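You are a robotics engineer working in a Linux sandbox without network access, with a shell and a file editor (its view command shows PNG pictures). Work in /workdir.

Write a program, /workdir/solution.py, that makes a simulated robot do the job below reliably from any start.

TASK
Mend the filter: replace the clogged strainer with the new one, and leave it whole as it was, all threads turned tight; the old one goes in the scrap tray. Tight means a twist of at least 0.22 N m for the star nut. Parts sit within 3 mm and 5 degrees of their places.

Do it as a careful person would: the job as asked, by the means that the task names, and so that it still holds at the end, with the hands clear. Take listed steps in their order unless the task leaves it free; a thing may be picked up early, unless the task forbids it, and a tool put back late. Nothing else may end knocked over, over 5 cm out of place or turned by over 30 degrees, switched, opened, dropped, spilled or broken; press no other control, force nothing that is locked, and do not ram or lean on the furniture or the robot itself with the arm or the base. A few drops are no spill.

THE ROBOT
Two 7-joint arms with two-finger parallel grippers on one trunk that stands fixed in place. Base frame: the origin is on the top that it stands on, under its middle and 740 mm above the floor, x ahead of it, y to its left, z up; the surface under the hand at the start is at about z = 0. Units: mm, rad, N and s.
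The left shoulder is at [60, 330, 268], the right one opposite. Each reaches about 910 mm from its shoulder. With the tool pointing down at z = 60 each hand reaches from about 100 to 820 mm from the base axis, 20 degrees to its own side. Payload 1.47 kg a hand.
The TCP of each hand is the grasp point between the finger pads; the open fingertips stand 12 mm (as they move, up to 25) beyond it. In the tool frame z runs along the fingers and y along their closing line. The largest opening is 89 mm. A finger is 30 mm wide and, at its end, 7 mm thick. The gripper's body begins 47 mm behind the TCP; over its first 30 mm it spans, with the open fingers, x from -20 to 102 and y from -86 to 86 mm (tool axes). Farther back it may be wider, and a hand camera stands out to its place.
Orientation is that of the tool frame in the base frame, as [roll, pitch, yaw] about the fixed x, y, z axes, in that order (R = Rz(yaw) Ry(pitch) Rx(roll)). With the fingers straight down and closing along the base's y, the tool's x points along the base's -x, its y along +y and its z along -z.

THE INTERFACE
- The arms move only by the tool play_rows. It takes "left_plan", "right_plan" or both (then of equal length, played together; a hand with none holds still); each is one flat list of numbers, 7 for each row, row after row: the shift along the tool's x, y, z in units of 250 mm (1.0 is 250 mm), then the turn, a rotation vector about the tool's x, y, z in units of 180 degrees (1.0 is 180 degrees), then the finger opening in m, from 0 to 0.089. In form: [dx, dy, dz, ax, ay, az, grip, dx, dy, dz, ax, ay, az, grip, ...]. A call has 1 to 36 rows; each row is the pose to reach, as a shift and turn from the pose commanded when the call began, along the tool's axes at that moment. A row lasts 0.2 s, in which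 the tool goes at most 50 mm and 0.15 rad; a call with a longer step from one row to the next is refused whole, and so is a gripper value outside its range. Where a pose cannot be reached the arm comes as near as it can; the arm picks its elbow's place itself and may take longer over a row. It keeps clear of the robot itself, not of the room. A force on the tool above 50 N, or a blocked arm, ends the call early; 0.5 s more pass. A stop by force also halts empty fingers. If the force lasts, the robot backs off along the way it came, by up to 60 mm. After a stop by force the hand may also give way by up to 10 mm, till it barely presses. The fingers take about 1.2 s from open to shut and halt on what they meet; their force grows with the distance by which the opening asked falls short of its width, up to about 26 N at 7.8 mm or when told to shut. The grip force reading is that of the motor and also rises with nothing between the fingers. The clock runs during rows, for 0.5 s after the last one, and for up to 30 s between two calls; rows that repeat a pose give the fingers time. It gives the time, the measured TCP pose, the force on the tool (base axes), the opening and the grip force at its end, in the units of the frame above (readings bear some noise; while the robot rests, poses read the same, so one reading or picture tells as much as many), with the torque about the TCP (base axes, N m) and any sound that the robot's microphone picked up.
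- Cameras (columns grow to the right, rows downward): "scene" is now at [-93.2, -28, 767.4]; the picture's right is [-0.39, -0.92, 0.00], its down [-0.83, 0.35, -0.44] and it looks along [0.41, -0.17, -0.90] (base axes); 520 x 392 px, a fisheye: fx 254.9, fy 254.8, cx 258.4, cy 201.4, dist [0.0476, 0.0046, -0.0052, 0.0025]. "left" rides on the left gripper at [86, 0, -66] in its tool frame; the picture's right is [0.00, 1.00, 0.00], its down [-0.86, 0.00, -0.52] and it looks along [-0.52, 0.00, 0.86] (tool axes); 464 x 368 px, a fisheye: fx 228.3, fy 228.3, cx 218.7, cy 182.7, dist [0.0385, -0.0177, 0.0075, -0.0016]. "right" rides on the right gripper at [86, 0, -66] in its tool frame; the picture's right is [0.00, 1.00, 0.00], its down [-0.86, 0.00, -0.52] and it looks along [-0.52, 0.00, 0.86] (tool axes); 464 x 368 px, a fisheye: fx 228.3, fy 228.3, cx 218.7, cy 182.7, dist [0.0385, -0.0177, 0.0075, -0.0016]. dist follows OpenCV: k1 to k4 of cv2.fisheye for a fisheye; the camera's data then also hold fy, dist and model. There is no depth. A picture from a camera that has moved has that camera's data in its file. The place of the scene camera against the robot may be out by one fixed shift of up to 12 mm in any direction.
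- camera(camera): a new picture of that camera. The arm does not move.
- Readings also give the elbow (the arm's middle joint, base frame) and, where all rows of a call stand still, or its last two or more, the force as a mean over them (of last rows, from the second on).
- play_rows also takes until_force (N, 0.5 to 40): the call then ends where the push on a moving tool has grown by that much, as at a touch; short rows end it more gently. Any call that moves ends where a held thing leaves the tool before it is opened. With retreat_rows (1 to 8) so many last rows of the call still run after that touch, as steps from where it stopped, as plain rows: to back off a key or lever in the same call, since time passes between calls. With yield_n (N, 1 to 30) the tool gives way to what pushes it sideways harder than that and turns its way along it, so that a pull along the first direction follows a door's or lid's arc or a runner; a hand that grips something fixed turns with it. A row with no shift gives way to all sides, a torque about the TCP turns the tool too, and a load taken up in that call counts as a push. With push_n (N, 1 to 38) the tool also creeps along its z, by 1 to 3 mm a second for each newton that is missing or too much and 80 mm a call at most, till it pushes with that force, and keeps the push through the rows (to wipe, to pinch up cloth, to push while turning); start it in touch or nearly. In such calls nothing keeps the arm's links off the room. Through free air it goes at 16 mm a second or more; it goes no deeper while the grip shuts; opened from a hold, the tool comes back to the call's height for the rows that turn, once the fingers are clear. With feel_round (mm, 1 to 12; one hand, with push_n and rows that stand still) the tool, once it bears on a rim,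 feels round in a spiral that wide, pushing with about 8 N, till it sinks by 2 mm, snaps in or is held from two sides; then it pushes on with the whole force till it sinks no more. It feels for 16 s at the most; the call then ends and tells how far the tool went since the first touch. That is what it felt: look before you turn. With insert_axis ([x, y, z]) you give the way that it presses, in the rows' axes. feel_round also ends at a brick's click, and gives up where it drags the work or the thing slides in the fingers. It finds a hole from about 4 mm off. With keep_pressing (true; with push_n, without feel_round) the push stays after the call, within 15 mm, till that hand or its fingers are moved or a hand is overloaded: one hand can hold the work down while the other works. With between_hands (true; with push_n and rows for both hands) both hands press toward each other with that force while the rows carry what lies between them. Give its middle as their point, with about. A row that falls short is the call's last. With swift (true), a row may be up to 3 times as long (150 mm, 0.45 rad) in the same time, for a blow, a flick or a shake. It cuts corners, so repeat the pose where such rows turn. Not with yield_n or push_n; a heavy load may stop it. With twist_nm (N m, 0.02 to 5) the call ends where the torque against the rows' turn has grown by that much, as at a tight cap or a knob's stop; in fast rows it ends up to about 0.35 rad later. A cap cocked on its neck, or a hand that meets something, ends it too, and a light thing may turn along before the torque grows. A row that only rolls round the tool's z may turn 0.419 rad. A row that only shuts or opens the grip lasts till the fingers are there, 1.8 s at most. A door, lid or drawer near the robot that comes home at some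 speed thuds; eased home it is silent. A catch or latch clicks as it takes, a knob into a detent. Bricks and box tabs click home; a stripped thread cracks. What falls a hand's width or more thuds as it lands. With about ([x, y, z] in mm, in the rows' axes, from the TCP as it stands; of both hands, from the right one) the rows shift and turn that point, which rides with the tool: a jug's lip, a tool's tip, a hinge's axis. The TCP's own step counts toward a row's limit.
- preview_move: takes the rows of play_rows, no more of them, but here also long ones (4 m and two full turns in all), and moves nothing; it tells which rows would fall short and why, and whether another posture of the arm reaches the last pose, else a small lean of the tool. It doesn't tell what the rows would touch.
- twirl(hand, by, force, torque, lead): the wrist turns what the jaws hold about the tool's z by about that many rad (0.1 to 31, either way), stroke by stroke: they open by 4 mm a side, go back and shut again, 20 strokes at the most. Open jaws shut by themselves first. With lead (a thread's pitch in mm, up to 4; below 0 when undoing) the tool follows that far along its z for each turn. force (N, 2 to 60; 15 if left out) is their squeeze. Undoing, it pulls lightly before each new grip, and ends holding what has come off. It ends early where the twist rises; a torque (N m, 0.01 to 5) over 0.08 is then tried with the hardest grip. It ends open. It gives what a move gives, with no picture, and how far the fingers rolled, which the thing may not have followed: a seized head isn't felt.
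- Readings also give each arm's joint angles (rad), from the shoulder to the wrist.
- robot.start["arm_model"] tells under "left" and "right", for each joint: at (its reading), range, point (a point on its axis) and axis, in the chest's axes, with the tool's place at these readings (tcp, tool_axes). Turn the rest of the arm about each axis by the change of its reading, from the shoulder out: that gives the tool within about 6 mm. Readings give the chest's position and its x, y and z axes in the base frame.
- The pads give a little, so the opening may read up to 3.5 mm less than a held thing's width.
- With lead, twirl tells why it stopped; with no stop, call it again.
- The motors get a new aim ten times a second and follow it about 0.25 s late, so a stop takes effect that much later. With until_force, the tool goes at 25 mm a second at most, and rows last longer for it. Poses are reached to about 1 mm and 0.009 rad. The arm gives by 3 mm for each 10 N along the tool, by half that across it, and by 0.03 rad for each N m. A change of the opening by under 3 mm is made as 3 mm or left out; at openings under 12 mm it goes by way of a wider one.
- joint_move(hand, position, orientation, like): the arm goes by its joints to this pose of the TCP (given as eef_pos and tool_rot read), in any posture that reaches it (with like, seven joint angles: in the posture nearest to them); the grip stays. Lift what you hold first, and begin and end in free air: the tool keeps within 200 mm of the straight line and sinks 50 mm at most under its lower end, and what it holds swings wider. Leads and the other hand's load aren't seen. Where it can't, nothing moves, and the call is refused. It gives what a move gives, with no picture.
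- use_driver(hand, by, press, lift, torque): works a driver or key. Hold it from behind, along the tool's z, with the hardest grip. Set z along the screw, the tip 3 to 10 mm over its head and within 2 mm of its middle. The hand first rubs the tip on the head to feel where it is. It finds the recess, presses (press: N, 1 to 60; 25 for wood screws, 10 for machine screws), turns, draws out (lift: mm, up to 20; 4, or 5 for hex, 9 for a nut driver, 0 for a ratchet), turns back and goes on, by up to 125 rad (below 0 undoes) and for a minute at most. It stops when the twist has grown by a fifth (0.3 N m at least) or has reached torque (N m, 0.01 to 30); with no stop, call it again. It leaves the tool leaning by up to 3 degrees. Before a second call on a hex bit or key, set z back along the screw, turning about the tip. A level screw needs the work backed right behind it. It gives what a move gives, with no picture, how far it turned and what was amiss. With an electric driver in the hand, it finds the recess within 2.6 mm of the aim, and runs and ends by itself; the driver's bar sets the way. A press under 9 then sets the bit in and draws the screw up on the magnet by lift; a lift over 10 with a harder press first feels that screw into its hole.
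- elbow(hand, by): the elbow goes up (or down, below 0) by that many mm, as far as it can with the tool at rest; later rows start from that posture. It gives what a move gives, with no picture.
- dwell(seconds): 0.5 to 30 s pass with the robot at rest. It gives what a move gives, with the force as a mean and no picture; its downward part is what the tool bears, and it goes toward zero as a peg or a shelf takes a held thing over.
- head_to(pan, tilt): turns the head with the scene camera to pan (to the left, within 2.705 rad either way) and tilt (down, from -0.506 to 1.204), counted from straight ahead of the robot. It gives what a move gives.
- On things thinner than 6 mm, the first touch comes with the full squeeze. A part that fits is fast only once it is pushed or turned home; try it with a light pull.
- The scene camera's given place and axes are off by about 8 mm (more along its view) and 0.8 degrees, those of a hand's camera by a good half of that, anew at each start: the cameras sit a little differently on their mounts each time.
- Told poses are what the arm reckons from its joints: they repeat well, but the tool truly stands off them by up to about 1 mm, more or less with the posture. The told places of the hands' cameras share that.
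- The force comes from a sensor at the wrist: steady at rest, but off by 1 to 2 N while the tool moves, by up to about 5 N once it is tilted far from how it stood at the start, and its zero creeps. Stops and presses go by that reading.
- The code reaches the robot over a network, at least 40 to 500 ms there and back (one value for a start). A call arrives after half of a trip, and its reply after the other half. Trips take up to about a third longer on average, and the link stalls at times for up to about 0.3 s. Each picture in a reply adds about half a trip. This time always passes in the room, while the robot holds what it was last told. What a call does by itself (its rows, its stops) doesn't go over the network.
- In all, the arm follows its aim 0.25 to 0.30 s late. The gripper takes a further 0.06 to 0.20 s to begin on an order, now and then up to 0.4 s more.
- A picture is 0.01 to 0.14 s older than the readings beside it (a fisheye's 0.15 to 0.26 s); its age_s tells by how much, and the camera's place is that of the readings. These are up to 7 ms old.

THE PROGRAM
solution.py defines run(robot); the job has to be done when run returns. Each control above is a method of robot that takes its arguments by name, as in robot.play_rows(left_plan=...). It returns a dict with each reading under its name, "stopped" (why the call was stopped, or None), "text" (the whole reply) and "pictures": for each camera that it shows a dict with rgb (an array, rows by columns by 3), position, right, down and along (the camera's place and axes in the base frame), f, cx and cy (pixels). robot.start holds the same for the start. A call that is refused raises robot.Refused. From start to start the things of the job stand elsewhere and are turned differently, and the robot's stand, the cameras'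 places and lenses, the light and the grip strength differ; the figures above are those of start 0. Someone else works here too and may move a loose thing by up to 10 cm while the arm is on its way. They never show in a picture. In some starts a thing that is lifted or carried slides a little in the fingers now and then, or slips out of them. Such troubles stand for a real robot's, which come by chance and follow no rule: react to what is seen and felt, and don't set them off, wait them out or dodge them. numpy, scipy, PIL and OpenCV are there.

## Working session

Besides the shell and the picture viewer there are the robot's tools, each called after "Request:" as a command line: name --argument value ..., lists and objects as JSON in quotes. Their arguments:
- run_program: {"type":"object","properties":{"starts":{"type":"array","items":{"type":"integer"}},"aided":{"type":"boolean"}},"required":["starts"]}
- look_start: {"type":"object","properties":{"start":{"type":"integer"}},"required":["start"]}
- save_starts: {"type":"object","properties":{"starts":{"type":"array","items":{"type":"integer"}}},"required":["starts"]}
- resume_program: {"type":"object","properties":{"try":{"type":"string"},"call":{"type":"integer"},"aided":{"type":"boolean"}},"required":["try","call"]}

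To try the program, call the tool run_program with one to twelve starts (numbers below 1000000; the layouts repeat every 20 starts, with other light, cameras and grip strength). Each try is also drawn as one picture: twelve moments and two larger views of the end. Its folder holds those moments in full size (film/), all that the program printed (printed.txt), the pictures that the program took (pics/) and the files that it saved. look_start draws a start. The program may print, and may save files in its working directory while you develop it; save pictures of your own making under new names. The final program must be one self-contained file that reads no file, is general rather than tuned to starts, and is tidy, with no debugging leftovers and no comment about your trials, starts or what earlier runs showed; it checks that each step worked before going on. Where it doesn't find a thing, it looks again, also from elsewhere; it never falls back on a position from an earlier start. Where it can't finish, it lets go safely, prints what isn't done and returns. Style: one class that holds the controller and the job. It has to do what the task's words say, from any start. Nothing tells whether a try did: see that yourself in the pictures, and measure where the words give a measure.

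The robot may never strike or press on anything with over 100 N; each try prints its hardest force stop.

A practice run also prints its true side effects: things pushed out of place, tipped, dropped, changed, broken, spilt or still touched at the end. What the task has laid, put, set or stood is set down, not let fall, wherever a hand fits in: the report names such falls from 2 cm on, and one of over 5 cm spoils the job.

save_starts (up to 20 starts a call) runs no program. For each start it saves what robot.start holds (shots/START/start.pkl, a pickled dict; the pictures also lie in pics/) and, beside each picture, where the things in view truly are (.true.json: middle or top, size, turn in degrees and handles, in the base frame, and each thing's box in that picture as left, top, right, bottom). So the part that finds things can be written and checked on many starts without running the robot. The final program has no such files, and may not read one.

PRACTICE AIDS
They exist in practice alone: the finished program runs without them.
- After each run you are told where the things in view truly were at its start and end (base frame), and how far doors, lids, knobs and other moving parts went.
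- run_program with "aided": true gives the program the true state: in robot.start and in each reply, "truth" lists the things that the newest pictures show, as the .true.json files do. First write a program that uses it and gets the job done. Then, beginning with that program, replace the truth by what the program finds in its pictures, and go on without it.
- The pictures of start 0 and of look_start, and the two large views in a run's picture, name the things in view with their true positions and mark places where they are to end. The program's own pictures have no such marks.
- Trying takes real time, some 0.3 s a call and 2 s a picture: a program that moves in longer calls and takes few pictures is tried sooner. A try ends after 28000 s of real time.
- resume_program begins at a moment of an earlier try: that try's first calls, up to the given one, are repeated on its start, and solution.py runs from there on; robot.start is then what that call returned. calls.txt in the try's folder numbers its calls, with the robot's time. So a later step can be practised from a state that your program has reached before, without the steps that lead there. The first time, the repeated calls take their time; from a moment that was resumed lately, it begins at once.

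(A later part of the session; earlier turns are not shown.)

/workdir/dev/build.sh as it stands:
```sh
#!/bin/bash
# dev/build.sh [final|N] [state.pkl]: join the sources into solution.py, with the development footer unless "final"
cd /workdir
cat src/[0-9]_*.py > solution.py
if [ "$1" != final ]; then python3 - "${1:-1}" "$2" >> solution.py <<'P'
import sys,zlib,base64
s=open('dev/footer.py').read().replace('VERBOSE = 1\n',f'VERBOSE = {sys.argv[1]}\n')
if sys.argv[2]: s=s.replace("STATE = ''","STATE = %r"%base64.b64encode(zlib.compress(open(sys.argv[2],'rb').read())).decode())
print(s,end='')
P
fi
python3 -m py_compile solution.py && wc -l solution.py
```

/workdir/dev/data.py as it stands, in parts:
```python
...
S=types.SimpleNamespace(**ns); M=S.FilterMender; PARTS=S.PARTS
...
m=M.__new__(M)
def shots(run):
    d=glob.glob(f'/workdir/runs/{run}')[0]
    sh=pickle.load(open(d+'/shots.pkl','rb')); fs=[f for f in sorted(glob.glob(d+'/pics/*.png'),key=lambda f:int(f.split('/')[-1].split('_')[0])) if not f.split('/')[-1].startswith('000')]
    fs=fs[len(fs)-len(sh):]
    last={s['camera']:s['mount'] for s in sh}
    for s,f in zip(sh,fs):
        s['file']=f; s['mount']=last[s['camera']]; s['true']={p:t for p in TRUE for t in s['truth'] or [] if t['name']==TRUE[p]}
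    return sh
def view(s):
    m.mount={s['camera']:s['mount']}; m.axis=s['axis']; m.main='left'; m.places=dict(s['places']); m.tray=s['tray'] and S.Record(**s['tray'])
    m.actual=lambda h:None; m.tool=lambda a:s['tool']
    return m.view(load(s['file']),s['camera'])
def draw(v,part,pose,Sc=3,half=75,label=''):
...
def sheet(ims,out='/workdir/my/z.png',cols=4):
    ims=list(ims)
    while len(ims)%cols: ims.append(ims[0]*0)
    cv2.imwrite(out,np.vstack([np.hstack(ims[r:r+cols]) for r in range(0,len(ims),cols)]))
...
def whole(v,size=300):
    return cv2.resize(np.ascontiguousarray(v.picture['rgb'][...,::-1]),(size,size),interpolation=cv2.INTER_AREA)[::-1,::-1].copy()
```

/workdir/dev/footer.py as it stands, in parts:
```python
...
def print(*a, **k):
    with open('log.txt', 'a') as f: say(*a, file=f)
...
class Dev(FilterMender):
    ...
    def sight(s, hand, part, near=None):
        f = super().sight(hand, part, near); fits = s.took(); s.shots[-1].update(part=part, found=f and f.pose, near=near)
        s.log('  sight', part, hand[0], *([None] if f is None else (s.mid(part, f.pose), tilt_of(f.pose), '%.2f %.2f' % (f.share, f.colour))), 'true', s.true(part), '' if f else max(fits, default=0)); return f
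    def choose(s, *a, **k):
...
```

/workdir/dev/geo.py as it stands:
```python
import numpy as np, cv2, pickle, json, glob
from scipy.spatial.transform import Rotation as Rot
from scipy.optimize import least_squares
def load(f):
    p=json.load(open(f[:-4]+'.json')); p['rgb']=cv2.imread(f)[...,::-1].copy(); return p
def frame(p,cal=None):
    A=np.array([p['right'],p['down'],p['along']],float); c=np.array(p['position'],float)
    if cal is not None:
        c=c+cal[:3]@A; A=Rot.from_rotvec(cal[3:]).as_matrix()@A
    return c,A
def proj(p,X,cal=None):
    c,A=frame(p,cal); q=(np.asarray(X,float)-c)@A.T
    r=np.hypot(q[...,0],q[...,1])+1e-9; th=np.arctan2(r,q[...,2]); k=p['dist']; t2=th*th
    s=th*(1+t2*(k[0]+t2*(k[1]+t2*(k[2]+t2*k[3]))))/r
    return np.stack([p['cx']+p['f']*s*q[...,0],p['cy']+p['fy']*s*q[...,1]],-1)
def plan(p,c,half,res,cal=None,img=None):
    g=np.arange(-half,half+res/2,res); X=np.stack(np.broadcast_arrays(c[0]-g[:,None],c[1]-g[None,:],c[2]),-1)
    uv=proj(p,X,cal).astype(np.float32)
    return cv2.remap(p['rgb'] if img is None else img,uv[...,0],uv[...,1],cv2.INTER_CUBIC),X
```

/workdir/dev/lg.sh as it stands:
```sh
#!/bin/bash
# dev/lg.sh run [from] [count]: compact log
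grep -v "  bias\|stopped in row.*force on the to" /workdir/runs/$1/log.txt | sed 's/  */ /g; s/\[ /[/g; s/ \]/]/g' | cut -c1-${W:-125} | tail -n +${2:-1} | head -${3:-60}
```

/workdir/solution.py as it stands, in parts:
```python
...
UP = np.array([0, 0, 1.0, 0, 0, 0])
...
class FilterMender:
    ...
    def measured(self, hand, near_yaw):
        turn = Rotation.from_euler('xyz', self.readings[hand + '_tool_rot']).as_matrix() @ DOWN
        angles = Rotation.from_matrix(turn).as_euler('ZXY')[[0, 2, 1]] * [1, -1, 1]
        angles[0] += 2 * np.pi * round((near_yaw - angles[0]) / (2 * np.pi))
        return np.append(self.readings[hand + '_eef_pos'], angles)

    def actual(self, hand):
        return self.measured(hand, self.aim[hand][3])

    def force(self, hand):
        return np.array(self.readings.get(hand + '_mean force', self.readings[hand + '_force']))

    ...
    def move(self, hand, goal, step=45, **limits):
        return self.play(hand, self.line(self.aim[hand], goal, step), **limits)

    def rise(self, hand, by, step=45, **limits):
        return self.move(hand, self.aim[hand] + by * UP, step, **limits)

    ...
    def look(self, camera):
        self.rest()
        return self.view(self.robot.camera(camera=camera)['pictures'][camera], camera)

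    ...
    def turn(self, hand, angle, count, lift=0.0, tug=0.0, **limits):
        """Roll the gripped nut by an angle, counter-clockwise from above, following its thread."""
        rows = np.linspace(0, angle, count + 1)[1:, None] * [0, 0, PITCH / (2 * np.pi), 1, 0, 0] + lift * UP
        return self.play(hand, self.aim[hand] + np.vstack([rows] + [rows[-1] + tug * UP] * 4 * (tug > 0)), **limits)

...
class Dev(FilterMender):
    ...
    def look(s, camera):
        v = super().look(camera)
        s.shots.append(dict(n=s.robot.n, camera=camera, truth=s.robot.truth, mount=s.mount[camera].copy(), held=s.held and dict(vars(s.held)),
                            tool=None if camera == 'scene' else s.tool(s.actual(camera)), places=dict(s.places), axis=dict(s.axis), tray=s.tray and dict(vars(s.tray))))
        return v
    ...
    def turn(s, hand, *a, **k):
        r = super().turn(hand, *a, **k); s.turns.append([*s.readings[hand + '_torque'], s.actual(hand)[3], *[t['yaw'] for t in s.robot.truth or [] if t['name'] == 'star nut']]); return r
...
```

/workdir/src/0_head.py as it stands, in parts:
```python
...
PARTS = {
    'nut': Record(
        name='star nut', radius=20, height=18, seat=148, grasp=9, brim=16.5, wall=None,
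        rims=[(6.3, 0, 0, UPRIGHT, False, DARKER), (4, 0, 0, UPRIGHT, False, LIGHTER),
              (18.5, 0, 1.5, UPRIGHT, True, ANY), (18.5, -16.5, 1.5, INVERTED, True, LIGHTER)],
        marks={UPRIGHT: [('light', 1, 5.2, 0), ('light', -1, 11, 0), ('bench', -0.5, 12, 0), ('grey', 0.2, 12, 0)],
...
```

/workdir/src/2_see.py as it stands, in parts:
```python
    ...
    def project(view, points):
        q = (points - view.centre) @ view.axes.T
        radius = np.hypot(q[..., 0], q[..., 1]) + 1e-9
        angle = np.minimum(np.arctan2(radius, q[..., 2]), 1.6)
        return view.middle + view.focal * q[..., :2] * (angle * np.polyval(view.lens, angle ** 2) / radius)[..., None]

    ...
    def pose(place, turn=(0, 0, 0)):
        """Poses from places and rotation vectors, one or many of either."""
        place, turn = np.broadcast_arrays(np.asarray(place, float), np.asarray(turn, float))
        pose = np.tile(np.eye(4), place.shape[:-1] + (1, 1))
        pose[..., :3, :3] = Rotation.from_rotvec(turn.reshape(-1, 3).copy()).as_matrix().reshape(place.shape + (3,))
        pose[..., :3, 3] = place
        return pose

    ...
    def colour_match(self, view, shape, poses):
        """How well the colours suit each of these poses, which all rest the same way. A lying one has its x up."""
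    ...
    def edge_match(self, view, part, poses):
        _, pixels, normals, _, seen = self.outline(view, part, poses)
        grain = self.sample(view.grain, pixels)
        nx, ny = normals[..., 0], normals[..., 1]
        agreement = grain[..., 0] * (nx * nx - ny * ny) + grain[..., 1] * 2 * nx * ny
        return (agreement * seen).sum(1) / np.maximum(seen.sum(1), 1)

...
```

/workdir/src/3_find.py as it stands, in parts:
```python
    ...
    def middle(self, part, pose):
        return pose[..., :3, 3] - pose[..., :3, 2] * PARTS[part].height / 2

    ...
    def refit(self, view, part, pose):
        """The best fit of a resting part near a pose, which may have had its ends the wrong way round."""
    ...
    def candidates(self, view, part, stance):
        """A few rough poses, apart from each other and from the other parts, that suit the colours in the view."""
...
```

```bash
cd /workdir && W=170 dev/lg.sh 024_start6 1 110
```

```text
#40 t=50 calibrate left from [300. 120. 148.] 7 mount [0.42 -5.16 2.74 1.93 2.73 -5.14] axis [291.72 99.57] [(0.84, 0.64), (0.88, 0.61), (0.86, 0.74), (0.77, 0.7), (0.86,
#70 t=92 calibrate right from [291.72 99.57 148.] 7 mount [1.46 -3.32 0.81 2.6 1.97 6.39] axis [291.94 100.08] [(0.89, 0.49), (0.9, 0.52), (0.87, 0.69), (0.73, 0.64), (0.
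#70 t=92 survey tray [324. -256.] new [376. 64.] (370 62 36 t0 y-60) (290 100 139 t0 y-90)
#70 t=92 TRANSFER nut bench left
#70 t=92 search new
#76 t=105 sight new l [371.45 61.26 35.99] 0.0 0.77 1.00 true (370 62 36 t0 y-60) 
#77 t=105 choose left [291.72 99.57 157. 0. 0. 0.]
#80 t=114 sight nut l [291.66 99.7 139.03] 0.0 0.86 0.58 true (290 100 139 t0 y-90) 
#83 t=120 sight nut l [291.4 99.76 139.05] 0.0 0.81 0.72 true (290 100 139 t0 y-90) 
#86 t=124 sight nut l [291.52 99.49 139.06] 0.0 0.77 0.62 true (290 100 139 t0 y-90) 
#90 t=130 hold nut [0.11 -0.1 8.88] [-0.12 0.1] mid [291.51 99.41 139.02] true (290 100 139 t0 y-90) gap 40.0 26.7 F [-0.36 -0.45 1.] [(0.77, 0.76), (0.62, 0.41), (0.8, 0
#110 t=221 unscrewed (290 100 156 t1 y42)
#112 t=223 choose left [180.09 -9.9 26.88 0. 0. 0.]
#116 t=233 held nut [1.09 -0.25 7.07] [-1.04 0.12] mid [178.34 -9.94 35.93] true (180 -9 34 t0 y173) gap 39.7 27.5 F [-0.2 -0.07 0.24] [(0.83, 0.81)]
#123 t=243 sight nut l [182.61 -9.63 9.03] 0.0 0.93 0.63 true (181 -9 9 t0 y173) 
#123 t=243 TRANSFER dome bench left
#124 t=243 choose left [291.72 99.57 122. 0. 0. 0.]
#128 t=249 sight dome l [291.58 99.38 84.99] 0.0 0.85 0.91 true (290 100 85 t0 y-90) 
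#131 t=254 sight dome l [291.43 99.29 85.] 0.1 0.83 0.79 true (290 100 85 t0 y-90) 
#134 t=259 sight dome l [291.59 99.32 85.13] 0.1 0.76 0.79 true (290 100 85 t0 y-90) 
#138 t=264 hold dome [-0.4 0.12 -7.52] [0.08 0.33] mid [291.68 99.27 85.12] true (290 100 85 t0 y-90) gap 56.0 27.8 F [0.07 -0.46 0.46] [(0.76, 0.82), (0.61, 0.37), (0.67
#140 t=271 choose left [359.59 -50.12 82.48 0. -0. 0.]
#144 t=276 held dome [0.43 0.28 -8.23] [-0.27 0.75] mid [358.36 -49.89 69.93] true (358 -49 69 t0 y-90) gap 56.0 27.5 F [-0.35 -0.32 -1.44] [(0.75, 0.87)]
#151 t=286 sight dome l [361.12 -50.05 44.95] 0.0 0.89 0.78 true (360 -49 45 t0 y-90) 
#151 t=286 TRANSFER old tray right
#154 t=293 choose right [291.72 99.57 112. 0. 0. 0.]
#158 t=300 sight old r [291.99 99.87 75.96] 0.0 0.81 0.74 true (290 100 76 t0 y-90) 
#161 t=306 sight old r [292.21 99.88 75.88] 0.1 0.75 0.91 true (290 100 76 t0 y-90) 
#164 t=310 sight old r [292.34 99.96 75.77] 0.1 0.84 0.96 true (290 100 76 t0 y-90) 
#168 t=315 hold old [-0.11 0.21 0.44] [0.15 -0.02] mid [292.43 100.13 75.66] true (290 100 76 t0 y-90) gap 38.1 27.2 F [-0.21 0.3 0.46] [(0.82, 0.97), (0.7, 0.97)]
#170 t=322 choose right [323.77 -255.98 76.44 -1.17 -0. 0.]
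#174 t=328 held old [1.92 0.76 -0.53] [0.44 0.07] mid [323.59 -253.65 101.23] true (323 -254 101 t0 y-157) gap 38.1 27.4 F [-0.55 0.53 -0.24] [(0.87, 1.18)]
#181 t=339 sight old r [324.28 -256.19 39.98] 0.0 0.93 0.90 true (323 -256 40 t0 y-157) 
#181 t=339 TRANSFER new filter left
#183 t=342 choose left [371.45 61.25 71.99 2.09 0. 0.]
#187 t=348 sight new l [371.8 61.41 35.96] 0.0 0.84 1.00 true (370 62 36 t0 y-60) 
#190 t=354 sight new l [371.63 61.31 35.9] 0.1 0.81 1.00 true (370 62 36 t0 y-60) 
#193 t=358 sight new l [371.18 61.71 35.82] 0.1 0.83 1.00 true (370 62 36 t0 y-60) 
#197 t=364 hold new [-0.31 -0.94 0.38] [-0.09 0.14] mid [372.15 62.22 35.72] true (371 62 36 t0 y-60) gap 38.1 27.8 F [-0.15 -0.3 0.66] [(0.79, 1.0), (0.8, 1.0)]
#199 t=366 choose left [291.41 100.51 221.37 0. 0. 0.]
#203 t=373 held new [-2.21 -0.09 1.] [-0.44 -0.08] mid [294.18 100.44 190.41] true (291 101 191 t0 y180) gap 38.1 27.7 F [-0.5 -0.23 0.] [(0.8, 0.66)]
#208 t=386 held new [-3.07 0.04 1.69] [-0.63 -0.31] mid [293.23 98.91 74.43] true (290 99 76 t0 y180) gap 38.1 28.2 F [-0.24 0.12 2.96] [(0.72, 0.52)]
#212 t=392 sight new l [291.59 98.62 75.92] 0.0 0.76 0.92 true (290 99 76 t0 y180) 
#212 t=392 TRANSFER dome filter left
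#213 t=392 choose left [361.11 -50.03 81.95 0. 0. 0.]
#218 t=399 sight dome l [361.42 -50.13 44.93] 0.1 0.92 0.92 true (360 -49 45 t0 y-90) 
#221 t=404 sight dome l [361.35 -50.11 44.88] 0.1 0.89 0.84 true (360 -49 45 t0 y-90) 
#224 t=409 sight dome l [361.47 -50.14 44.99] 0.1 0.77 0.90 true (360 -49 45 t0 y-90) 
#228 t=414 hold dome [0.3 0.16 -7.52] [-0.1 -0.15] mid [361.5 -49.86 45.02] true (360 -49 45 t0 y-90) gap 56.0 27.9 F [-0.23 -0.82 0.66] [(0.79, 0.85), (0.53, 0.29), (0.7
#230 t=417 choose left [291.95 99.16 231.48 0. 0. 0.]
#234 t=422 held dome [-0.6 -0.05 -6.74] [-0.1 0.22] mid [292.8 98.91 199.44] true (290 100 200 t0 y-90) gap 56.0 27.7 F [-0.46 -0.15 -1.28] [(0.7, 0.79)]
#239 t=435 held dome [-0.5 0.13 -6.94] [0.34 0.23] mid [291.93 99.09 84.44] true (289 100 85 t0 y-90) gap 56.0 27.9 F [-0.28 -0.33 0.3] [(0.72, 0.83)]
#243 t=441 sight dome l [290.58 99.24 84.97] 0.0 0.91 0.77 true (289 100 85 t0 y-90) 
#243 t=441 TRANSFER nut filter left
#244 t=441 choose left [182.6 -9.63 27.03 0. 0. 0.]
#249 t=450 sight nut l [182.51 -9.79 9.05] 0.0 0.92 0.65 true (181 -9 9 t0 y173) 
#252 t=456 sight nut l [182.25 -9.49 9.1] 0.0 0.86 0.69 true (181 -9 9 t0 y173) 
#255 t=460 sight nut l [182.19 -9.69 9.11] 0.0 0.87 0.70 true (181 -9 9 t0 y173) 
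#259 t=466 hold nut [-0.58 0.07 8.79] [-0.22 0.33] mid [182.32 -9.38 9.11] true (181 -8 9 t0 y173) gap 39.7 27.1 F [-0.31 -0.21 0.38] [(0.82, 0.79), (0.51, 0.61), (0.82, 
#261 t=469 choose left [290.9 99.42 175.79 0. 0. 0.]
#265 t=474 held nut [0.37 -0.04 7.61] [-0.69 0.43] mid [290.57 98.5 164.99] true (290 99 164 t0 y173) gap 39.7 27.0 F [-0.24 -0.43 -0.01] [(0.84, 0.79)]
#271 t=482 held nut [-1.64 0.2 9.7] [0.44 0.46] mid [293.47 99.13 148.43] true (291 99 149 t1 y172) gap 39.7 27.1 F [-0.51 0.05 0.41] [(0.75, 0.75)]
#275 t=487 sight nut l None true (279 99 146 t31 y148) (0.31, 1.31)
#275 t=487 search nut
#279 t=492 sight nut l [258.45 143.44 20.42] 89.3 0.60 0.82 true (279 99 146 t31 y148) 
#283 t=502 sight nut l [258.38 134.47 20.9] 93.5 0.66 0.63 true (279 99 146 t31 y148) 
#288 t=516 sight nut r [385.13 132.51 22.77] 91.0 0.67 0.73 true (279 99 146 t31 y148) 
#292 t=528 sight nut r [257.42 134.44 9.] 180.0 0.50 0.83 true (279 99 146 t31 y148) 
#297 t=544 sight nut l [337.51 135.78 22.83] 81.2 0.88 0.43 true (279 99 146 t31 y148) 
#298 t=544 choose left [353.62 136.15 29.36 3.16 0.27 0.]
#302 t=560 sight nut l [334.3 140.05 25.08] 84.5 0.52 0.40 true (279 99 146 t31 y148) 
#305 t=566 sight nut l None true (279 99 146 t31 y148) (0.37, 0.41)
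#306 t=568 search nut
#311 t=578 sight nut l [257.63 141.66 20.9] 93.7 0.53 0.86 true (279 99 146 t31 y148) 
#315 t=589 sight nut l [257.3 133.62 20.98] 89.5 0.59 0.61 true (279 99 146 t31 y148) 
#320 t=604 sight nut r [256.86 131.3 9.] 180.0 0.46 0.87 true (279 99 146 t31 y148) 
#325 t=619 sight nut l None true (279 99 146 t31 y148) (0.36, 0.54)
#329 t=628 sight nut l [336.74 135.06 20.09] 81.0 0.93 0.44 true (279 99 146 t31 y148) 
#329 t=628 choose None None
Trying again: no hand can get at the star nut.
#329 t=628 RECOVER {'nut': '(279 99 146 t31 y148)', 'dome': '(289 100 85 t0 y-90)', 'new': '(290 99 76 t0 y180)', 'old': '(323 -256 40 t0 y-157)'}
#332 t=641 then {'nut': '(279 99 146 t31 y148)', 'dome': '(289 100 85 t0 y-90)', 'new': '(290 99 76 t0 y180)', 'old': '(323 -256 40 t0 y-157)'}
#332 t=641 search nut
#336 t=644 sight nut l [263.76 136.73 20.03] 87.2 0.65 0.78 true (279 99 146 t31 y148) 
#340 t=653 sight nut l [255.04 134.18 21.14] 89.9 0.60 0.66 true (279 99 146 t31 y148) 
#345 t=668 sight nut r None true (279 99 146 t31 y148) (0.66, 0.3)
#350 t=681 sight nut l [258.28 148.56 20.12] 84.7 0.48 0.74 true (279 99 146 t31 y148) 
#354 t=692 sight nut l [337.05 133.21 18.47] 82.6 0.85 0.42 true (279 99 146 t31 y148) 
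#358 t=704 sight nut l None true (279 99 146 t31 y148) (0.4, 0.07)
#362 t=715 sight nut l None true (279 99 146 t31 y148) (0.55, 0.01)
#367 t=732 sight nut r [278.64 142.15 20.17] 86.0 0.65 0.57 true (279 99 146 t31 y148) 
#371 t=744 sight nut r [246.73 120.25 18.78] 91.5 0.73 0.45 true (279 99 146 t31 y148) 
#376 t=760 sight nut l [248.45 120.17 19.51] 94.9 0.68 0.78 true (279 99 146 t31 y148) 
#381 t=777 sight nut r [529.31 58.39 9.] 180.0 0.67 0.74 true (279 99 146 t31 y148) 
#386 t=795 sight nut l [74.35 11.16 19.37] 85.1 0.54 0.90 true (279 99 146 t31 y148) 
#390 t=808 sight nut l None true (279 99 146 t31 y148) (1.0, 0.05)
#395 t=822 sight nut r [259.37 29.03 22.95] 92.6 0.46 0.79 true (279 99 146 t31 y148) 
#399 t=833 sight nut r [361.26 -251.62 24.48] 103.8 0.50 0.83 true (279 99 146 t31 y148) 
#403 t=846 sight nut r None true (279 99 146 t31 y148) (0.23, 0.68)
#407 t=856 sight nut r None true (279 99 146 t31 y148) (0.24, 1.14)
#407 t=856 choose None None
Trying again: no hand can get at the star nut.
#407 t=856 RECOVER {'nut': '(279 99 146 t31 y148)', 'dome': '(289 100 85 t0 y-90)', 'new': '(290 99 76 t0 y180)', 'old': '(323 -256 40 t0 y-157)'}
#410 t=869 then {'nut': '(279 99 146 t31 y148)', 'dome': '(289 100 85 t0 y-90)', 'new': '(290 99 76 t0 y180)', 'old': '(323 -256 40 t0 y-157)'}
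#410 t=869 search nut
#415 t=876 sight nut l [259.06 147.75 19.27] 85.6 0.51 0.84 true (279 99 146 t31 y148) 
#420 t=892 sight nut r [381.12 131.64 23.17] 93.4 0.76 0.41 true (279 99 146 t31 y148) 
#425 t=908 sight nut l [256.22 133.55 21.2] 91.8 0.59 0.83 true (279 99 146 t31 y148) 
#430 t=924 sight nut r [280.23 135.24 20.41] 88.1 0.63 0.80 true (279 99 146 t31 y148) 
#435 t=939 sight nut l None true (279 99 146 t31 y148) (0.46, 0.19)
```

```bash
cd /workdir && grep -n "TRANSFER\|slipped\|RECOVER\|then\|left the" runs/024_start4/log.txt | cut -c1-220 | head -30; W=150 dev/lg.sh 024_start4 38 50
```

```text
4:#73 t=79 TRANSFER nut bench left
17:#126 t=221 TRANSFER dome bench left
27:#154 t=257 TRANSFER old tray right
37:#183 t=301 TRANSFER new filter left
45:   #211 t=326.4 stopped: stopped in row 4 (right hand): the held thing left the tool; the commanded pose is now the measured one | heard: thud
46:Trying again: the new strainer slipped out of the fingers.
47:#211 t=326 RECOVER {'nut': '(159 10 9 t0 y174)', 'dome': '(359 -109 45 t0 y-90)', 'new': '(213 238 19 t90 y159)', 'old': '(326 -322 40 t0 y-134)'}
48:#214 t=332    then {'nut': '(159 10 9 t0 y174)', 'dome': '(359 -109 45 t0 y-90)', 'new': '(214 238 19 t90 y159)', 'old': '(326 -322 40 t0 y-134)'}
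75:   #296 t=480.6 stopped: stopped in row 3 (left hand): the held thing left the tool; the commanded pose is now the measured one | 
76:Trying again: the new strainer slipped out of the fingers.
77:#296 t=481 RECOVER {'nut': '(159 10 9 t0 y174)', 'dome': '(359 -109 45 t0 y-90)', 'new': '(287 -143 22 t86 y-156)', 'old': '(326 -322 40 t0 y-134)'}
78:#299 t=486    then {'nut': '(159 10 9 t0 y174)', 'dome': '(359 -109 45 t0 y-90)', 'new': '(287 -144 19 t90 y-152)', 'old': '(326 -322 40 t0 y-134)'}
91:#332 t=558 RECOVER {'nut': '(159 10 9 t0 y174)', 'dome': '(359 -109 45 t0 y-90)', 'new': '(287 -144 19 t90 y-152)', 'old': '(326 -322 40 t0 y-134)'}
92:#335 t=570    then {'nut': '(159 10 9 t0 y174)', 'dome': '(359 -109 45 t0 y-90)', 'new': '(287 -144 19 t90 y-152)', 'old': '(326 -322 40 t0 y-134)'}
101:#347 t=593 RECOVER {'nut': '(159 10 9 t0 y174)', 'dome': '(359 -109 45 t0 y-90)', 'new': '(287 -144 19 t90 y-152)', 'old': '(326 -322 40 t0 y-134)'}
102:#350 t=605    then {'nut': '(159 10 9 t0 y174)', 'dome': '(359 -109 45 t0 y-90)', 'new': '(287 -144 19 t90 y-152)', 'old': '(326 -322 40 t0 y-134)'}
111:#362 t=627 RECOVER {'nut': '(159 10 9 t0 y174)', 'dome': '(359 -109 45 t0 y-90)', 'new': '(287 -144 19 t90 y-152)', 'old': '(326 -322 40 t0 y-134)'}
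112:#365 t=638    then {'nut': '(159 10 9 t0 y174)', 'dome': '(359 -109 45 t0 y-90)', 'new': '(287 -144 19 t90 y-152)', 'old': '(326 -322 40 t0 y-134)'}
128:    s.log('TRANSFER', *a); s.snap(); return super().transfer(*a)
#203 t=318 sight new r [152.69 224.96 35.71] 0.1 0.81 0.96 true (151 225 36 t0 y145) 
#207 t=322 hold new [0.15 -0.37 -0.44] [-0.08 -0.11] mid [152.77 224.75 35.64] true (151 224 36 t0 y145) gap 37.7 27.7 F [-0.54 -0.26 0.64] [(0.72, 0.
#209 t=324 choose right [291.39 50.76 220.56 0. 0. 0.]
 #211 t=326.4 stopped: stopped in row 4 (right hand): the held thing left the tool; the commanded pose is now the measured one | heard: thud
Trying again: the new strainer slipped out of the fingers.
#211 t=326 RECOVER {'nut': '(159 10 9 t0 y174)', 'dome': '(359 -109 45 t0 y-90)', 'new': '(213 238 19 t90 y159)', 'old': '(326 -322 40 t0 y-134)'}
#214 t=332 then {'nut': '(159 10 9 t0 y174)', 'dome': '(359 -109 45 t0 y-90)', 'new': '(214 238 19 t90 y159)', 'old': '(326 -322 40 t0 y-134)'}
#214 t=332 search new
#219 t=340 sight new l None true (214 238 19 t90 y159) (0.08, 0.0)
#224 t=352 sight new r [215.56 239.31 17.78] 90.9 0.88 1.00 true (214 238 19 t90 y159) 
#224 t=352 search dome
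#228 t=361 sight dome r [361.29 -108.37 45.] 0.0 0.97 0.99 true (359 -109 45 t0 y-90) 
#228 t=361 search nut
#232 t=372 sight nut r [160.15 11.42 9.01] 0.0 0.93 0.53 true (159 10 9 t0 y174) 
#234 t=383 choose left [218.1 245.83 26.5 4.34 0. 0.]
#237 t=390 sight new l [214.5 236.78 18.85] 92.3 0.53 0.97 true (214 238 19 t90 y159) 
#240 t=396 sight new l [214.43 236.79 18.85] 90.8 0.59 0.99 true (214 238 19 t90 y159) 
#243 t=400 sight new l [214.58 236.86 19.11] 90.2 0.63 0.97 true (214 238 19 t90 y159) 
#247 t=404 hold new [-42.96 1. 8.52] [-57.3 -0.11] mid [215.36 236.41 18.52] true (215 237 19 t90 y159) gap 37.2 27.7 F [-0.1 -0.36 0.35] [(0.64, 0.96
#248 t=406 HAND OVER
#252 t=410 held new [-43.97 0.91 8.77] [-57.29 -0.11] mid [351.62 82.11 336.55] true (351 84 337 t90 y180) gap 37.2 27.7 F [-0.17 -0.08 -0.08] [(0.57,
#264 t=436 handed new [-0.39 0.49 -1.22] [0.04 0.1] mid [349.91 -89.14 310.92] true (349 -88 309 t179 y172) gap 37.7 28.6 F [-0.6 -0.1 0.7] []
#266 t=442 choose right [259.61 -90.49 70.78 0. -0. 0.]
#270 t=448 held new [-1.38 -0.37 1.19] [-0.79 -0.28] mid [259.58 -91.24 59.21] true (258 -92 60 t179 y-98) gap 37.7 27.4 F [-0.38 -0.02 0.85] [(0.74, 
#277 t=456 sight new r [259.03 -89.78 35.96] 0.0 0.73 1.00 true (258 -90 36 t180 y-98) 
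#279 t=460 choose left [259.02 -89.81 71.96 0. 0. 0.]
#283 t=465 sight new l [258.72 -90.85 35.94] 0.1 0.61 1.00 true (258 -90 36 t180 y-98) 
#286 t=470 sight new l [258.94 -90.58 35.86] 0.1 0.81 1.00 true (258 -90 36 t180 y-98) 
#289 t=474 sight new l [259.02 -90.64 35.78] 0.1 0.83 0.96 true (258 -90 36 t180 y-98) 
#293 t=478 hold new [0.32 -0.15 0.47] [-0.08 -0.08] mid [259.11 -91.08 35.73] true (258 -91 36 t180 y-99) gap 37.7 27.2 F [-0.29 0.23 0.4] [(0.73, 0.7
#295 t=479 choose left [291.19 49.74 221.47 0. 0. 0.]
 #296 t=480.6 stopped: stopped in row 3 (left hand): the held thing left the tool; the commanded pose is now the measured one | 
Trying again: the new strainer slipped out of the fingers.
#296 t=481 RECOVER {'nut': '(159 10 9 t0 y174)', 'dome': '(359 -109 45 t0 y-90)', 'new': '(287 -143 22 t86 y-156)', 'old': '(326 -322 40 t0 y-134)'}
#299 t=486 then {'nut': '(159 10 9 t0 y174)', 'dome': '(359 -109 45 t0 y-90)', 'new': '(287 -144 19 t90 y-152)', 'old': '(326 -322 40 t0 y-134)'}
#299 t=486 search new
#304 t=494 sight new r None true (287 -144 19 t90 y-152) (0.12, 0.0)
#309 t=506 sight new l [288.05 -144.64 18.77] 90.3 0.64 0.91 true (287 -144 19 t90 y-152) 
#314 t=517 sight new r None true (287 -144 19 t90 y-152) (0.13, 0.0)
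#319 t=528 sight new l [289.43 -144.79 18.42] 90.8 0.62 0.51 true (287 -144 19 t90 y-152) 
#324 t=539 sight new r [288.12 -143.94 20.78] 89.1 0.76 0.99 true (287 -144 19 t90 y-152) 
#324 t=539 search dome
#328 t=547 sight dome r [361.28 -108.6 45.] 0.0 0.96 1.00 true (359 -109 45 t0 y-90) 
#328 t=547 search nut
#332 t=558 sight nut r [160.09 11.1 9.01] 0.0 0.92 0.57 true (159 10 9 t0 y174) 
#332 t=558 choose None None
Trying again: no hand can get at the new strainer.
#332 t=558 RECOVER {'nut': '(159 10 9 t0 y174)', 'dome': '(359 -109 45 t0 y-90)', 'new': '(287 -144 19 t90 y-152)', 'old': '(326 -322 40 t0 y-134)'}
#335 t=570 then {'nut': '(159 10 9 t0 y174)', 'dome': '(359 -109 45 t0 y-90)', 'new': '(287 -144 19 t90 y-152)', 'old': '(326 -322 40 t0 y-134)'}
#335 t=570 search new
```

```bash
cd /workdir && W=150 dev/lg.sh 024_start9 14 62
```

```text
#112 t=221 held nut [0.27 0.18 9.04] [-0.09 -0.03] mid [159.95 10.15 34.26] true (160 10 34 t0 y113) gap 39.6 26.6 F [0.5 -0.09 -0.25] [(0.88, 0.41), 
#119 t=231 sight nut l [161.26 10.17 9.03] 0.0 0.90 0.43 true (160 10 9 t0 y113) 
#119 t=231 TRANSFER dome bench left
#120 t=231 choose left [291.44 50.3 122. 0. 0. 0.]
#124 t=238 sight dome l [291.47 50.3 85.04] 0.0 0.83 0.90 true (290 50 85 t0 y-90) 
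#127 t=243 sight dome l [291.16 50.18 85.11] 0.1 0.82 0.89 true (290 50 85 t0 y-90) 
#130 t=248 sight dome l [291.12 49.91 85.28] 0.1 0.83 0.88 true (290 50 85 t0 y-90) 
#134 t=253 hold dome [-0.44 0.21 -8.47] [0.24 -0.19] mid [291.18 49.9 85.37] true (290 50 85 t0 y-90) gap 56.0 27.4 F [0.67 -0.05 0.29] [(0.83, 0.84),
#136 t=259 choose left [419.57 249.71 81.53 0.18 -0. 0.]
#140 t=264 held dome [-1.38 0.24 -7.58] [0.84 -0.17] mid [421.63 249.32 68.68] true (419 249 69 t0 y-80) gap 56.0 28.2 F [0.64 -0.24 -1.47] [(0.78, 0.
#147 t=274 sight dome l [419.16 248.86 45.04] 0.0 0.82 1.00 true (418 248 45 t0 y-80) 
#147 t=274 TRANSFER old tray right
#149 t=278 choose right [291.44 50.3 112. 0. 0. 0.]
#152 t=284 sight old r [292.08 50.31 75.95] 0.0 0.81 0.77 true (290 50 76 t0 y-90) 
#155 t=290 sight old r [292.15 50.38 75.89] 0.1 0.86 0.94 true (290 50 76 t0 y-90) 
#158 t=294 sight old r [292.17 50.7 75.83] 0.1 0.84 1.02 true (290 50 76 t0 y-90) 
#162 t=299 hold old [0.06 0.58 -0.19] [0.01 -0.11] mid [292.32 50.99 75.79] true (290 50 76 t0 y-90) gap 38.0 28.1 F [-0.18 -0.37 0.42] [(0.85, 1.03),
#164 t=305 choose right [329.86 -316.57 75.81 -0.35 -0. 0.]
#168 t=312 held old [0.11 1.19 -0.2] [-0.03 -0.05] mid [330.36 -316.3 99.8] true (328 -316 100 t0 y-110) gap 38.0 27.9 F [-0.24 -0.12 -0.61] [(0.84, 1
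#175 t=322 sight old r [330.48 -315.91 39.96] 0.1 0.91 0.95 true (328 -315 40 t0 y-110) 
#175 t=322 TRANSFER new filter left
#177 t=325 choose left [320.82 186.49 72.01 0. 0. 0.]
#180 t=329 sight new l [320.8 186.52 35.98] 0.1 0.80 1.00 true (319 186 36 t0 y-100) 
#183 t=334 sight new l [320.88 186.53 35.9] 0.1 0.77 1.00 true (319 186 36 t0 y-100) 
#186 t=339 sight new l [321.19 186.35 35.78] 0.1 0.83 1.00 true (319 186 36 t0 y-100) 
#190 t=344 hold new [-0.05 0.27 0.28] [0.07 -0.29] mid [321.39 185.9 35.72] true (319 186 36 t0 y-100) gap 37.2 28.0 F [0.74 0.1 0.41] [(0.75, 0.86), 
#192 t=346 choose left [291.39 50.03 221.28 0. -0. 0.]
#196 t=351 held new [-0.93 0.16 1.23] [-0.47 -0.13] mid [292.53 49.49 190.17] true (290 49 192 t0 y-100) gap 37.2 27.4 F [0.78 0.35 -0.26] [(0.74, 0.8
#201 t=364 held new [0.09 0.24 0.59] [-0.12 -0.16] mid [291.46 49.92 75.61] true (289 50 76 t0 y-101) gap 37.2 27.7 F [1.04 0.37 0.35] [(0.67, 0.8)]
#205 t=369 sight new l [291.1 49.79 75.94] 0.0 0.69 0.92 true (289 50 76 t0 y-101) 
#205 t=369 TRANSFER dome filter left
#206 t=369 choose left [419.17 248.85 82.04 0.18 0. 0.]
#211 t=376 sight dome l [419.02 248.94 45.08] 0.0 0.84 1.00 true (418 248 45 t0 y-80) 
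#214 t=381 sight dome l [419.17 248.94 45.09] 0.1 0.81 1.00 true (418 248 45 t0 y-80) 
#217 t=386 sight dome l [418.98 248.75 45.15] 0.1 0.87 0.99 true (418 248 45 t0 y-80) 
#221 t=391 hold dome [-0.22 -0.23 -8.1] [0.2 -0.31] mid [419.21 248.17 45.1] true (418 248 45 t0 y-80) gap 56.0 27.9 F [1.09 0.04 0.21] [(0.87, 0.93),
#223 t=393 choose left [290.89 50.07 230.9 0. -0. 0.]
 #225 t=397.8 stopped: stopped in row 4 (left hand): the held thing left the tool; the commanded pose is now the measured one | heard: thud
Trying again: the dome slipped out of the fingers.
#225 t=398 RECOVER {'nut': '(160 10 9 t0 y113)', 'dome': '(340 -54 28 t90 y-36)', 'new': '(289 50 76 t0 y-101)', 'old': '(328 -315 40 t0 y-110)'}
#228 t=404 then {'nut': '(160 10 9 t0 y113)', 'dome': '(344 -56 28 t90 y-36)', 'new': '(289 50 76 t0 y-101)', 'old': '(328 -315 40 t0 y-110)'}
#228 t=404 search dome
#232 t=407 sight dome l [559.21 364.32 30.22] 94.8 0.49 0.56 true (344 -56 28 t90 y-36) 
#236 t=417 sight dome l None true (344 -56 28 t90 y-36) (0.44, 0.72)
#241 t=431 sight dome r [449.79 -25.79 38.44] 91.3 0.54 0.63 true (344 -56 28 t90 y-36) 
#246 t=448 sight dome l None true (344 -56 28 t90 y-36) (0.36, 0.83)
#250 t=459 sight dome l None true (344 -56 28 t90 y-36) (0.36, 0.7)
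#254 t=470 sight dome l None true (344 -56 28 t90 y-36) (0.44, 0.57)
#258 t=482 sight dome l None true (344 -56 28 t90 y-36) (0.37, 0.73)
#263 t=498 sight dome r [273.47 33.17 28.14] 89.6 0.49 0.87 true (344 -56 28 t90 y-36) 
#267 t=510 sight dome r [344.84 -273.38 34.14] 93.8 0.49 0.83 true (344 -56 28 t90 y-36) 
#272 t=526 sight dome l [346.1 -55.06 28.51] 89.2 0.65 0.81 true (344 -56 28 t90 y-36) 
#277 t=542 sight dome r [449.82 -171.96 45.] 0.0 0.47 0.72 true (344 -56 28 t90 y-36) 
#282 t=558 sight dome l [255.83 22.07 25.83] 85.8 0.53 0.54 true (344 -56 28 t90 y-36) 
#286 t=571 sight dome l None true (344 -56 28 t90 y-36) (0.23, 0.8)
#291 t=584 sight dome r None true (344 -56 28 t90 y-36) (0.54, 0.4)
#295 t=593 sight dome r None true (344 -56 28 t90 y-36) (0.43, 0.12)
#299 t=606 sight dome r None true (344 -56 28 t90 y-36) (0.35, 0.37)
#303 t=615 sight dome r None true (344 -56 28 t90 y-36) (0.2, 0.27)
#303 t=615 search nut
#307 t=624 sight nut r [162.52 10.71 9.01] 0.0 0.93 0.58 true (160 10 9 t0 y113) 
#309 t=634 choose left [344.91 -56.66 28.48 0.93 0. 0.]
```

```bash
cd /workdir && ls runs/024_start7 runs/024_start7/film | head -40; cat runs/024_start7/printed.txt | tail -5; cat > dev/t6.py <<'E'
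from data import *
sh=[s for s in shots('024_start9') if 228<s['n']<275]
ims=[]
for s in sh:
    v=view(s); c=s['true']['dome']['centre']
    im=whole(v,300); p=m.project(v,np.array(c,float)); p=(np.array([464,368])-p)*[300/464,300/368]
    cv2.circle(im,tuple(p.astype(int)),25,(0,0,255),1); cv2.putText(im,str(s['n'])+s['camera'],(3,14),0,0.45,(0,255,255),1); ims.append(im)
sheet(ims,cols=5)
E
cd dev && python3 t6.py
```

```text
runs/024_start7:
calls.txt
film
film.png
log.txt
pics
printed.txt
relief.png
shots.pkl
solution.py
state_121.pkl
state_149.pkl
state_178.pkl
state_208.pkl
state_312.pkl
state_351.pkl
state_66.pkl
wring_394.pkl

runs/024_start7/film:
00_0s.png
01_20s.png
02_56s.png
03_85s.png
04_113s.png
05_148s.png
06_210s.png
07_265s.png
08_336s.png
09_419s.png
10_580s.png
11_663s.png
```

View /workdir/my/z.png

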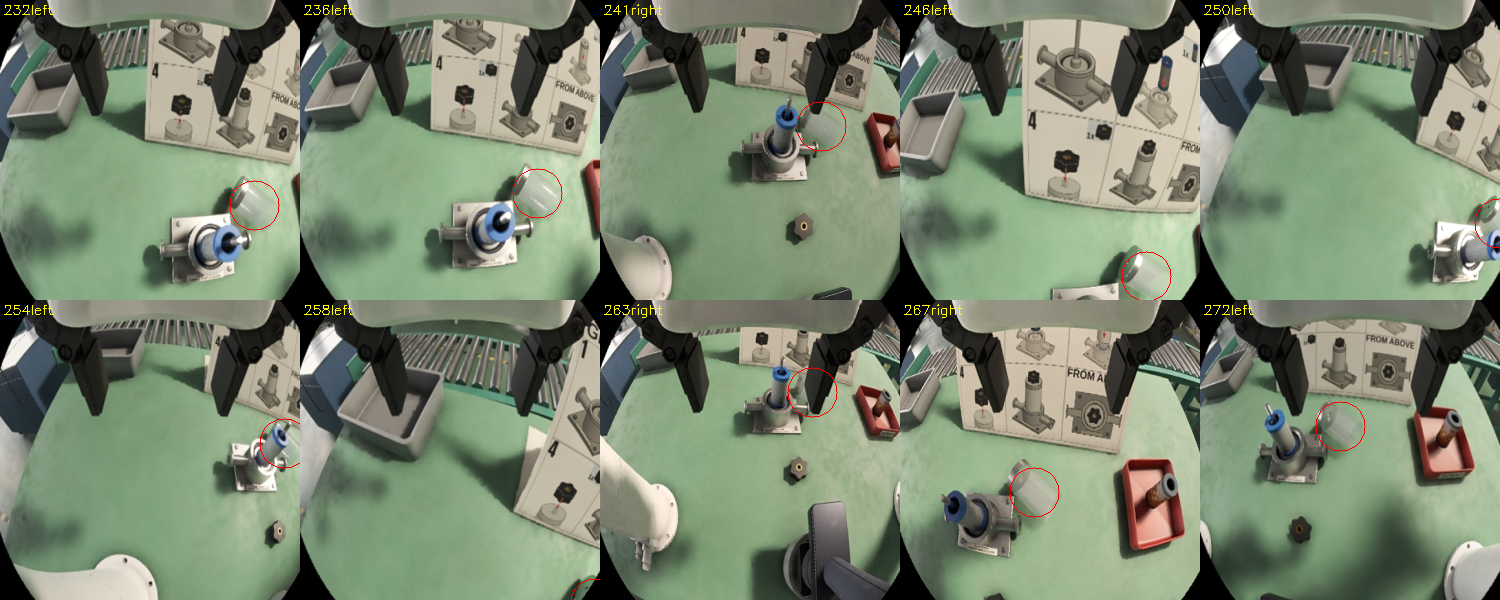

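```bash
cd /workdir/dev && cat > t6.py <<'E'
from data import *
sh=[s for s in shots('024_start9') if s['n'] in (232,236,241,246,267,272)]
ims=[[],[],[]]
truth=[s for s in shots('024_start9') if s['n']==272][0]['found']
for s in sh:
    v=view(s); c=s['true']['dome']['centre']; m.bare=np.ones((len(S.MAP_X),len(S.MAP_Y),2),bool)
    f=m.refit(v,'dome',truth); 
    cs=m.candidates(v,'dome',0)
    print(s['n'],'%.2f %.2f'%(f.share,f.colour),m.middle('dome',f.pose),'edge %.2f'%m.edge_match(v,'dome',f.pose[None])[0],[ (m.middle('dome',p)[:2], round(float(m.colour_match(v,PARTS['dome'],p[None])[0]),2),round(float(m.edge_match(v,'dome',p[None])[0]),2)) for p in cs])
    ims[0].append(draw(v,'dome',f.pose,2,60))
    pic=v.picture['rgb']; v.picture=dict(v.picture,rgb=(np.dstack([v.colours['grey']]*3)*255).astype(np.uint8)); ims[1].append(draw(v,'dome',f.pose,2,60))
sheet(ims[0]+ims[1],cols=6)
E
python3 t6.py; cat ../runs/024_start7/printed.txt | head
```

```text
232 0.68 0.74 [345.57 -54.91  28.24] edge 0.37 [(array([564., 368.]), 0.62, 0.59), (array([568., 372.]), 0.64, 0.43), (array([544., 380.]), 0.97, 0.08)]
236 0.67 0.79 [345.63 -54.35  29.03] edge 0.39 [(array([484., 108.]), 0.98, 0.07), (array([288., 104.]), 0.77, 0.28), (array([152., 392.]), 0.99, 0.01)]
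241 0.70 0.59 [346.27 -56.91  27.35] edge 0.30 [(array([ 420., -104.]), 0.95, 0.17), (array([252.,  52.]), 1.0, 0.09), (array([284.,   8.]), 0.88, 0.19)]
246 0.70 0.84 [345.81 -55.56  26.29] edge 0.39 [(array([536., 372.]), 0.9, 0.16), (array([296., 392.]), 0.9, 0.1), (array([556., 396.]), 0.73, 0.26)]
267 0.73 0.88 [346.42 -55.88  27.83] edge 0.34 [(array([ 348., -276.]), 0.86, 0.32), (array([ 348., -276.]), 0.88, 0.3), (array([ 296., -276.]), 0.91, 0.18)]
272 0.65 0.81 [346.15 -55.05  28.47] edge 0.32 [(array([264.,  12.]), 0.99, 0.14), (array([268.,  12.]), 0.88, 0.19), (array([256.,  32.]), 0.96, 0.07)]
```

View /workdir/my/z.png

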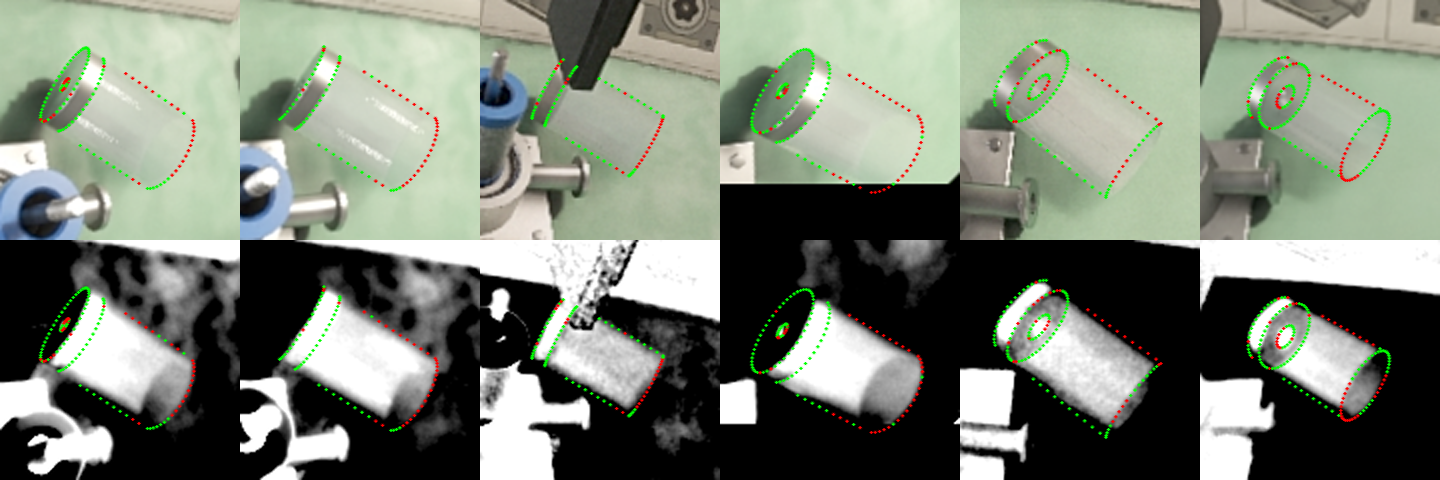

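```bash
cd /workdir && sed -n 258,276p runs/024_start6/calls.txt | cut -c1-150; grep -h "left the" runs/024_*/log.txt | cut -c1-80; grep -h -B3 "left the" runs/024_start{7,9,12}/log.txt | grep -v "left the" | cut -c1-130;  grep -h -A3 "left the" runs/024_start{7,9,12}/log.txt | grep then | cut -c1-200
cat > dev/x3.py <<'E'


def trial(s):
    hand = 'left'
    s.aim[hand] = s.measured(hand, 0); s.grip[hand] = 0
    def show(tag):
        t = [t for t in s.robot.truth or [] if t['name'] == 'star nut']
        print(tag, 't', s.robot.t, s.actual(hand), 'F', s.force(hand), t and (t[0]['centre'], t[0]['tilt'], t[0]['yaw']))
    base = s.aim[hand].copy(); show('start')
    for off in ((0, 0), (2.5, 0), (-2, 2), (-1.2, 0.5)):
        s.move(hand, base + [*off, 0, 0, 0, 0], 10)
        s.move(hand, s.aim[hand] - 24 * UP, 1.5, until_force=3); s.look(hand); show(f'touch {off}')
        r = s.robot.play_rows(left_plan=[0] * 14, push_n=6, feel_round=4); s.readings = r; s.aim[hand] = s.actual(hand)
        print(r['stopped'], '|', r['text'][-330:].split('head pan')[-1]); s.look(hand); show('felt')
        if off != (-1.2, 0.5):
            s.rise(hand, 4, 1, until_force=6); show('tug'); s.move(hand, base, 4, until_force=8); show('up')
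    for k in range(4):
        s.turn(hand, 0.7 * (-1), 3); s.look(hand); show('turned')
        z = s.aim[hand].copy(); s.rise(hand, 5, 1, until_force=5); s.look(hand); show('tug'); s.move(hand, z, 1.5, until_force=8)
Dev.trial = trial
E
dev/build.sh 1 runs/024_start6/state_243.pkl && cat dev/x3.py >> solution.py
```

```text
258 466.0 s dwell
259 466.4 s camera
260 468.7 s play_rows
261 469.2 s preview_move
262 470.7 s play_rows
263 472.4 s play_rows
264 473.7 s dwell
265 474.0 s camera
266 475.6 s play_rows
267 476.7 s play_rows
268 479.0 s play_rows
269 480.5 s play_rows
270 481.8 s dwell
271 482.2 s camera
272 484.4 s play_rows
273 485.9 s play_rows
274 487.2 s dwell
275 487.5 s camera
276 488.7 s preview_move
   #240 t=393.2 stopped: stopped in row 3 (left hand): the held thing left the t
   #211 t=326.4 stopped: stopped in row 4 (right hand): the held thing left the 
   #296 t=480.6 stopped: stopped in row 3 (left hand): the held thing left the t
   #109 t=192.8 stopped: stopped in row 23 (left hand): the held thing left the 
   #227 t=360.3 stopped: stopped in row 3 (left hand): the held thing left the t
   #225 t=397.8 stopped: stopped in row 4 (left hand): the held thing left the t
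   #343 t=707.6 stopped: stopped in row 4 (right hand): the held thing left the 
#85 t=100     bias [ 0.02 -0.   -0.04 -0.09 -0.27 -0.  ]
#106 t=187   unscrewed (240 200 156 t0 y43)
#108 t=188   choose left [180.21  29.54  27.38   0.    -0.     0.  ]
--
#224 t=356   hold dome [-0.17  0.38 -7.3 ] [-0.1  -0.07] mid [137.89  -9.14  44.7 ] true (138 -10 45 t0 y-90) gap 56.0 27.5 F [ 0.
#224 t=356     bias [ 0.86  0.06 -0.6   0.01  0.19 -0.  ]
#226 t=359   choose left [239.25 199.58 231.7    0.     0.     0.  ]
--
#221 t=391   hold dome [-0.22 -0.23 -8.1 ] [ 0.2  -0.31] mid [419.21 248.17  45.1 ] true (418 248 45 t0 y-80) gap 56.0 27.9 F [1.0
#221 t=391     bias [ 0.8  -0.01 -0.68  0.24  0.13  0.  ]
#223 t=393   choose left [290.89  50.07 230.9    0.    -0.     0.  ]
--
#328 t=670   held dome [-46.92   0.74   0.43] [-57.25   0.06] mid [351.08  88.33 343.55] true (350 89 345 t90 y-180) gap 55.2 26.9
#340 t=699   handed dome [ 0.68  0.59 -5.57] [0.14 0.27] mid [350.25 -83.43 305.67] true (349 -81 306 t2 y-157) gap 55.6 27.7 F [ 
#342 t=706   choose right [ 340.67 -110.59   84.43    0.     -0.      0.  ]
--
#237 t=390   hold dome [-0.27  0.53 -8.03] [-0.05  0.04] mid [380.43 -89.14  45.03] true (380 -90 45 t0 y-95) gap 55.4 24.7 F [-0.
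#237 t=390     bias [ 0.83  0.07 -0.57  0.4   0.01 -0.  ]
#239 t=391   choose left [290.29  49.75 230.97   0.     0.     0.  ]
#112 t=198    then {'nut': '(198 80 9 t0 y-143)', 'dome': '(240 200 85 t0 y-90)', 'new': '(254 355 36 t0 y79)', 'old': '(240 200 76 t0 y-90)'}
#230 t=366    then {'nut': '(198 80 9 t0 y-143)', 'dome': '(139 -69 28 t90 y-180)', 'new': '(240 200 76 t0 y47)', 'old': '(269 -163 40 t0 y-90)'}
#228 t=404    then {'nut': '(160 10 9 t0 y113)', 'dome': '(344 -56 28 t90 y-36)', 'new': '(289 50 76 t0 y-101)', 'old': '(328 -315 40 t0 y-110)'}
#346 t=714    then {'nut': '(160 10 9 t0 y113)', 'dome': '(254 -55 28 t90 y-109)', 'new': '(289 50 76 t0 y-101)', 'old': '(328 -315 40 t0 y-110)'}
#243 t=400    then {'nut': '(159 10 9 t0 y113)', 'dome': '(377 -72 45 t0 y-102)', 'new': '(290 49 76 t0 y-102)', 'old': '(330 -314 40 t0 y-109)'}
1211 solution.py
```

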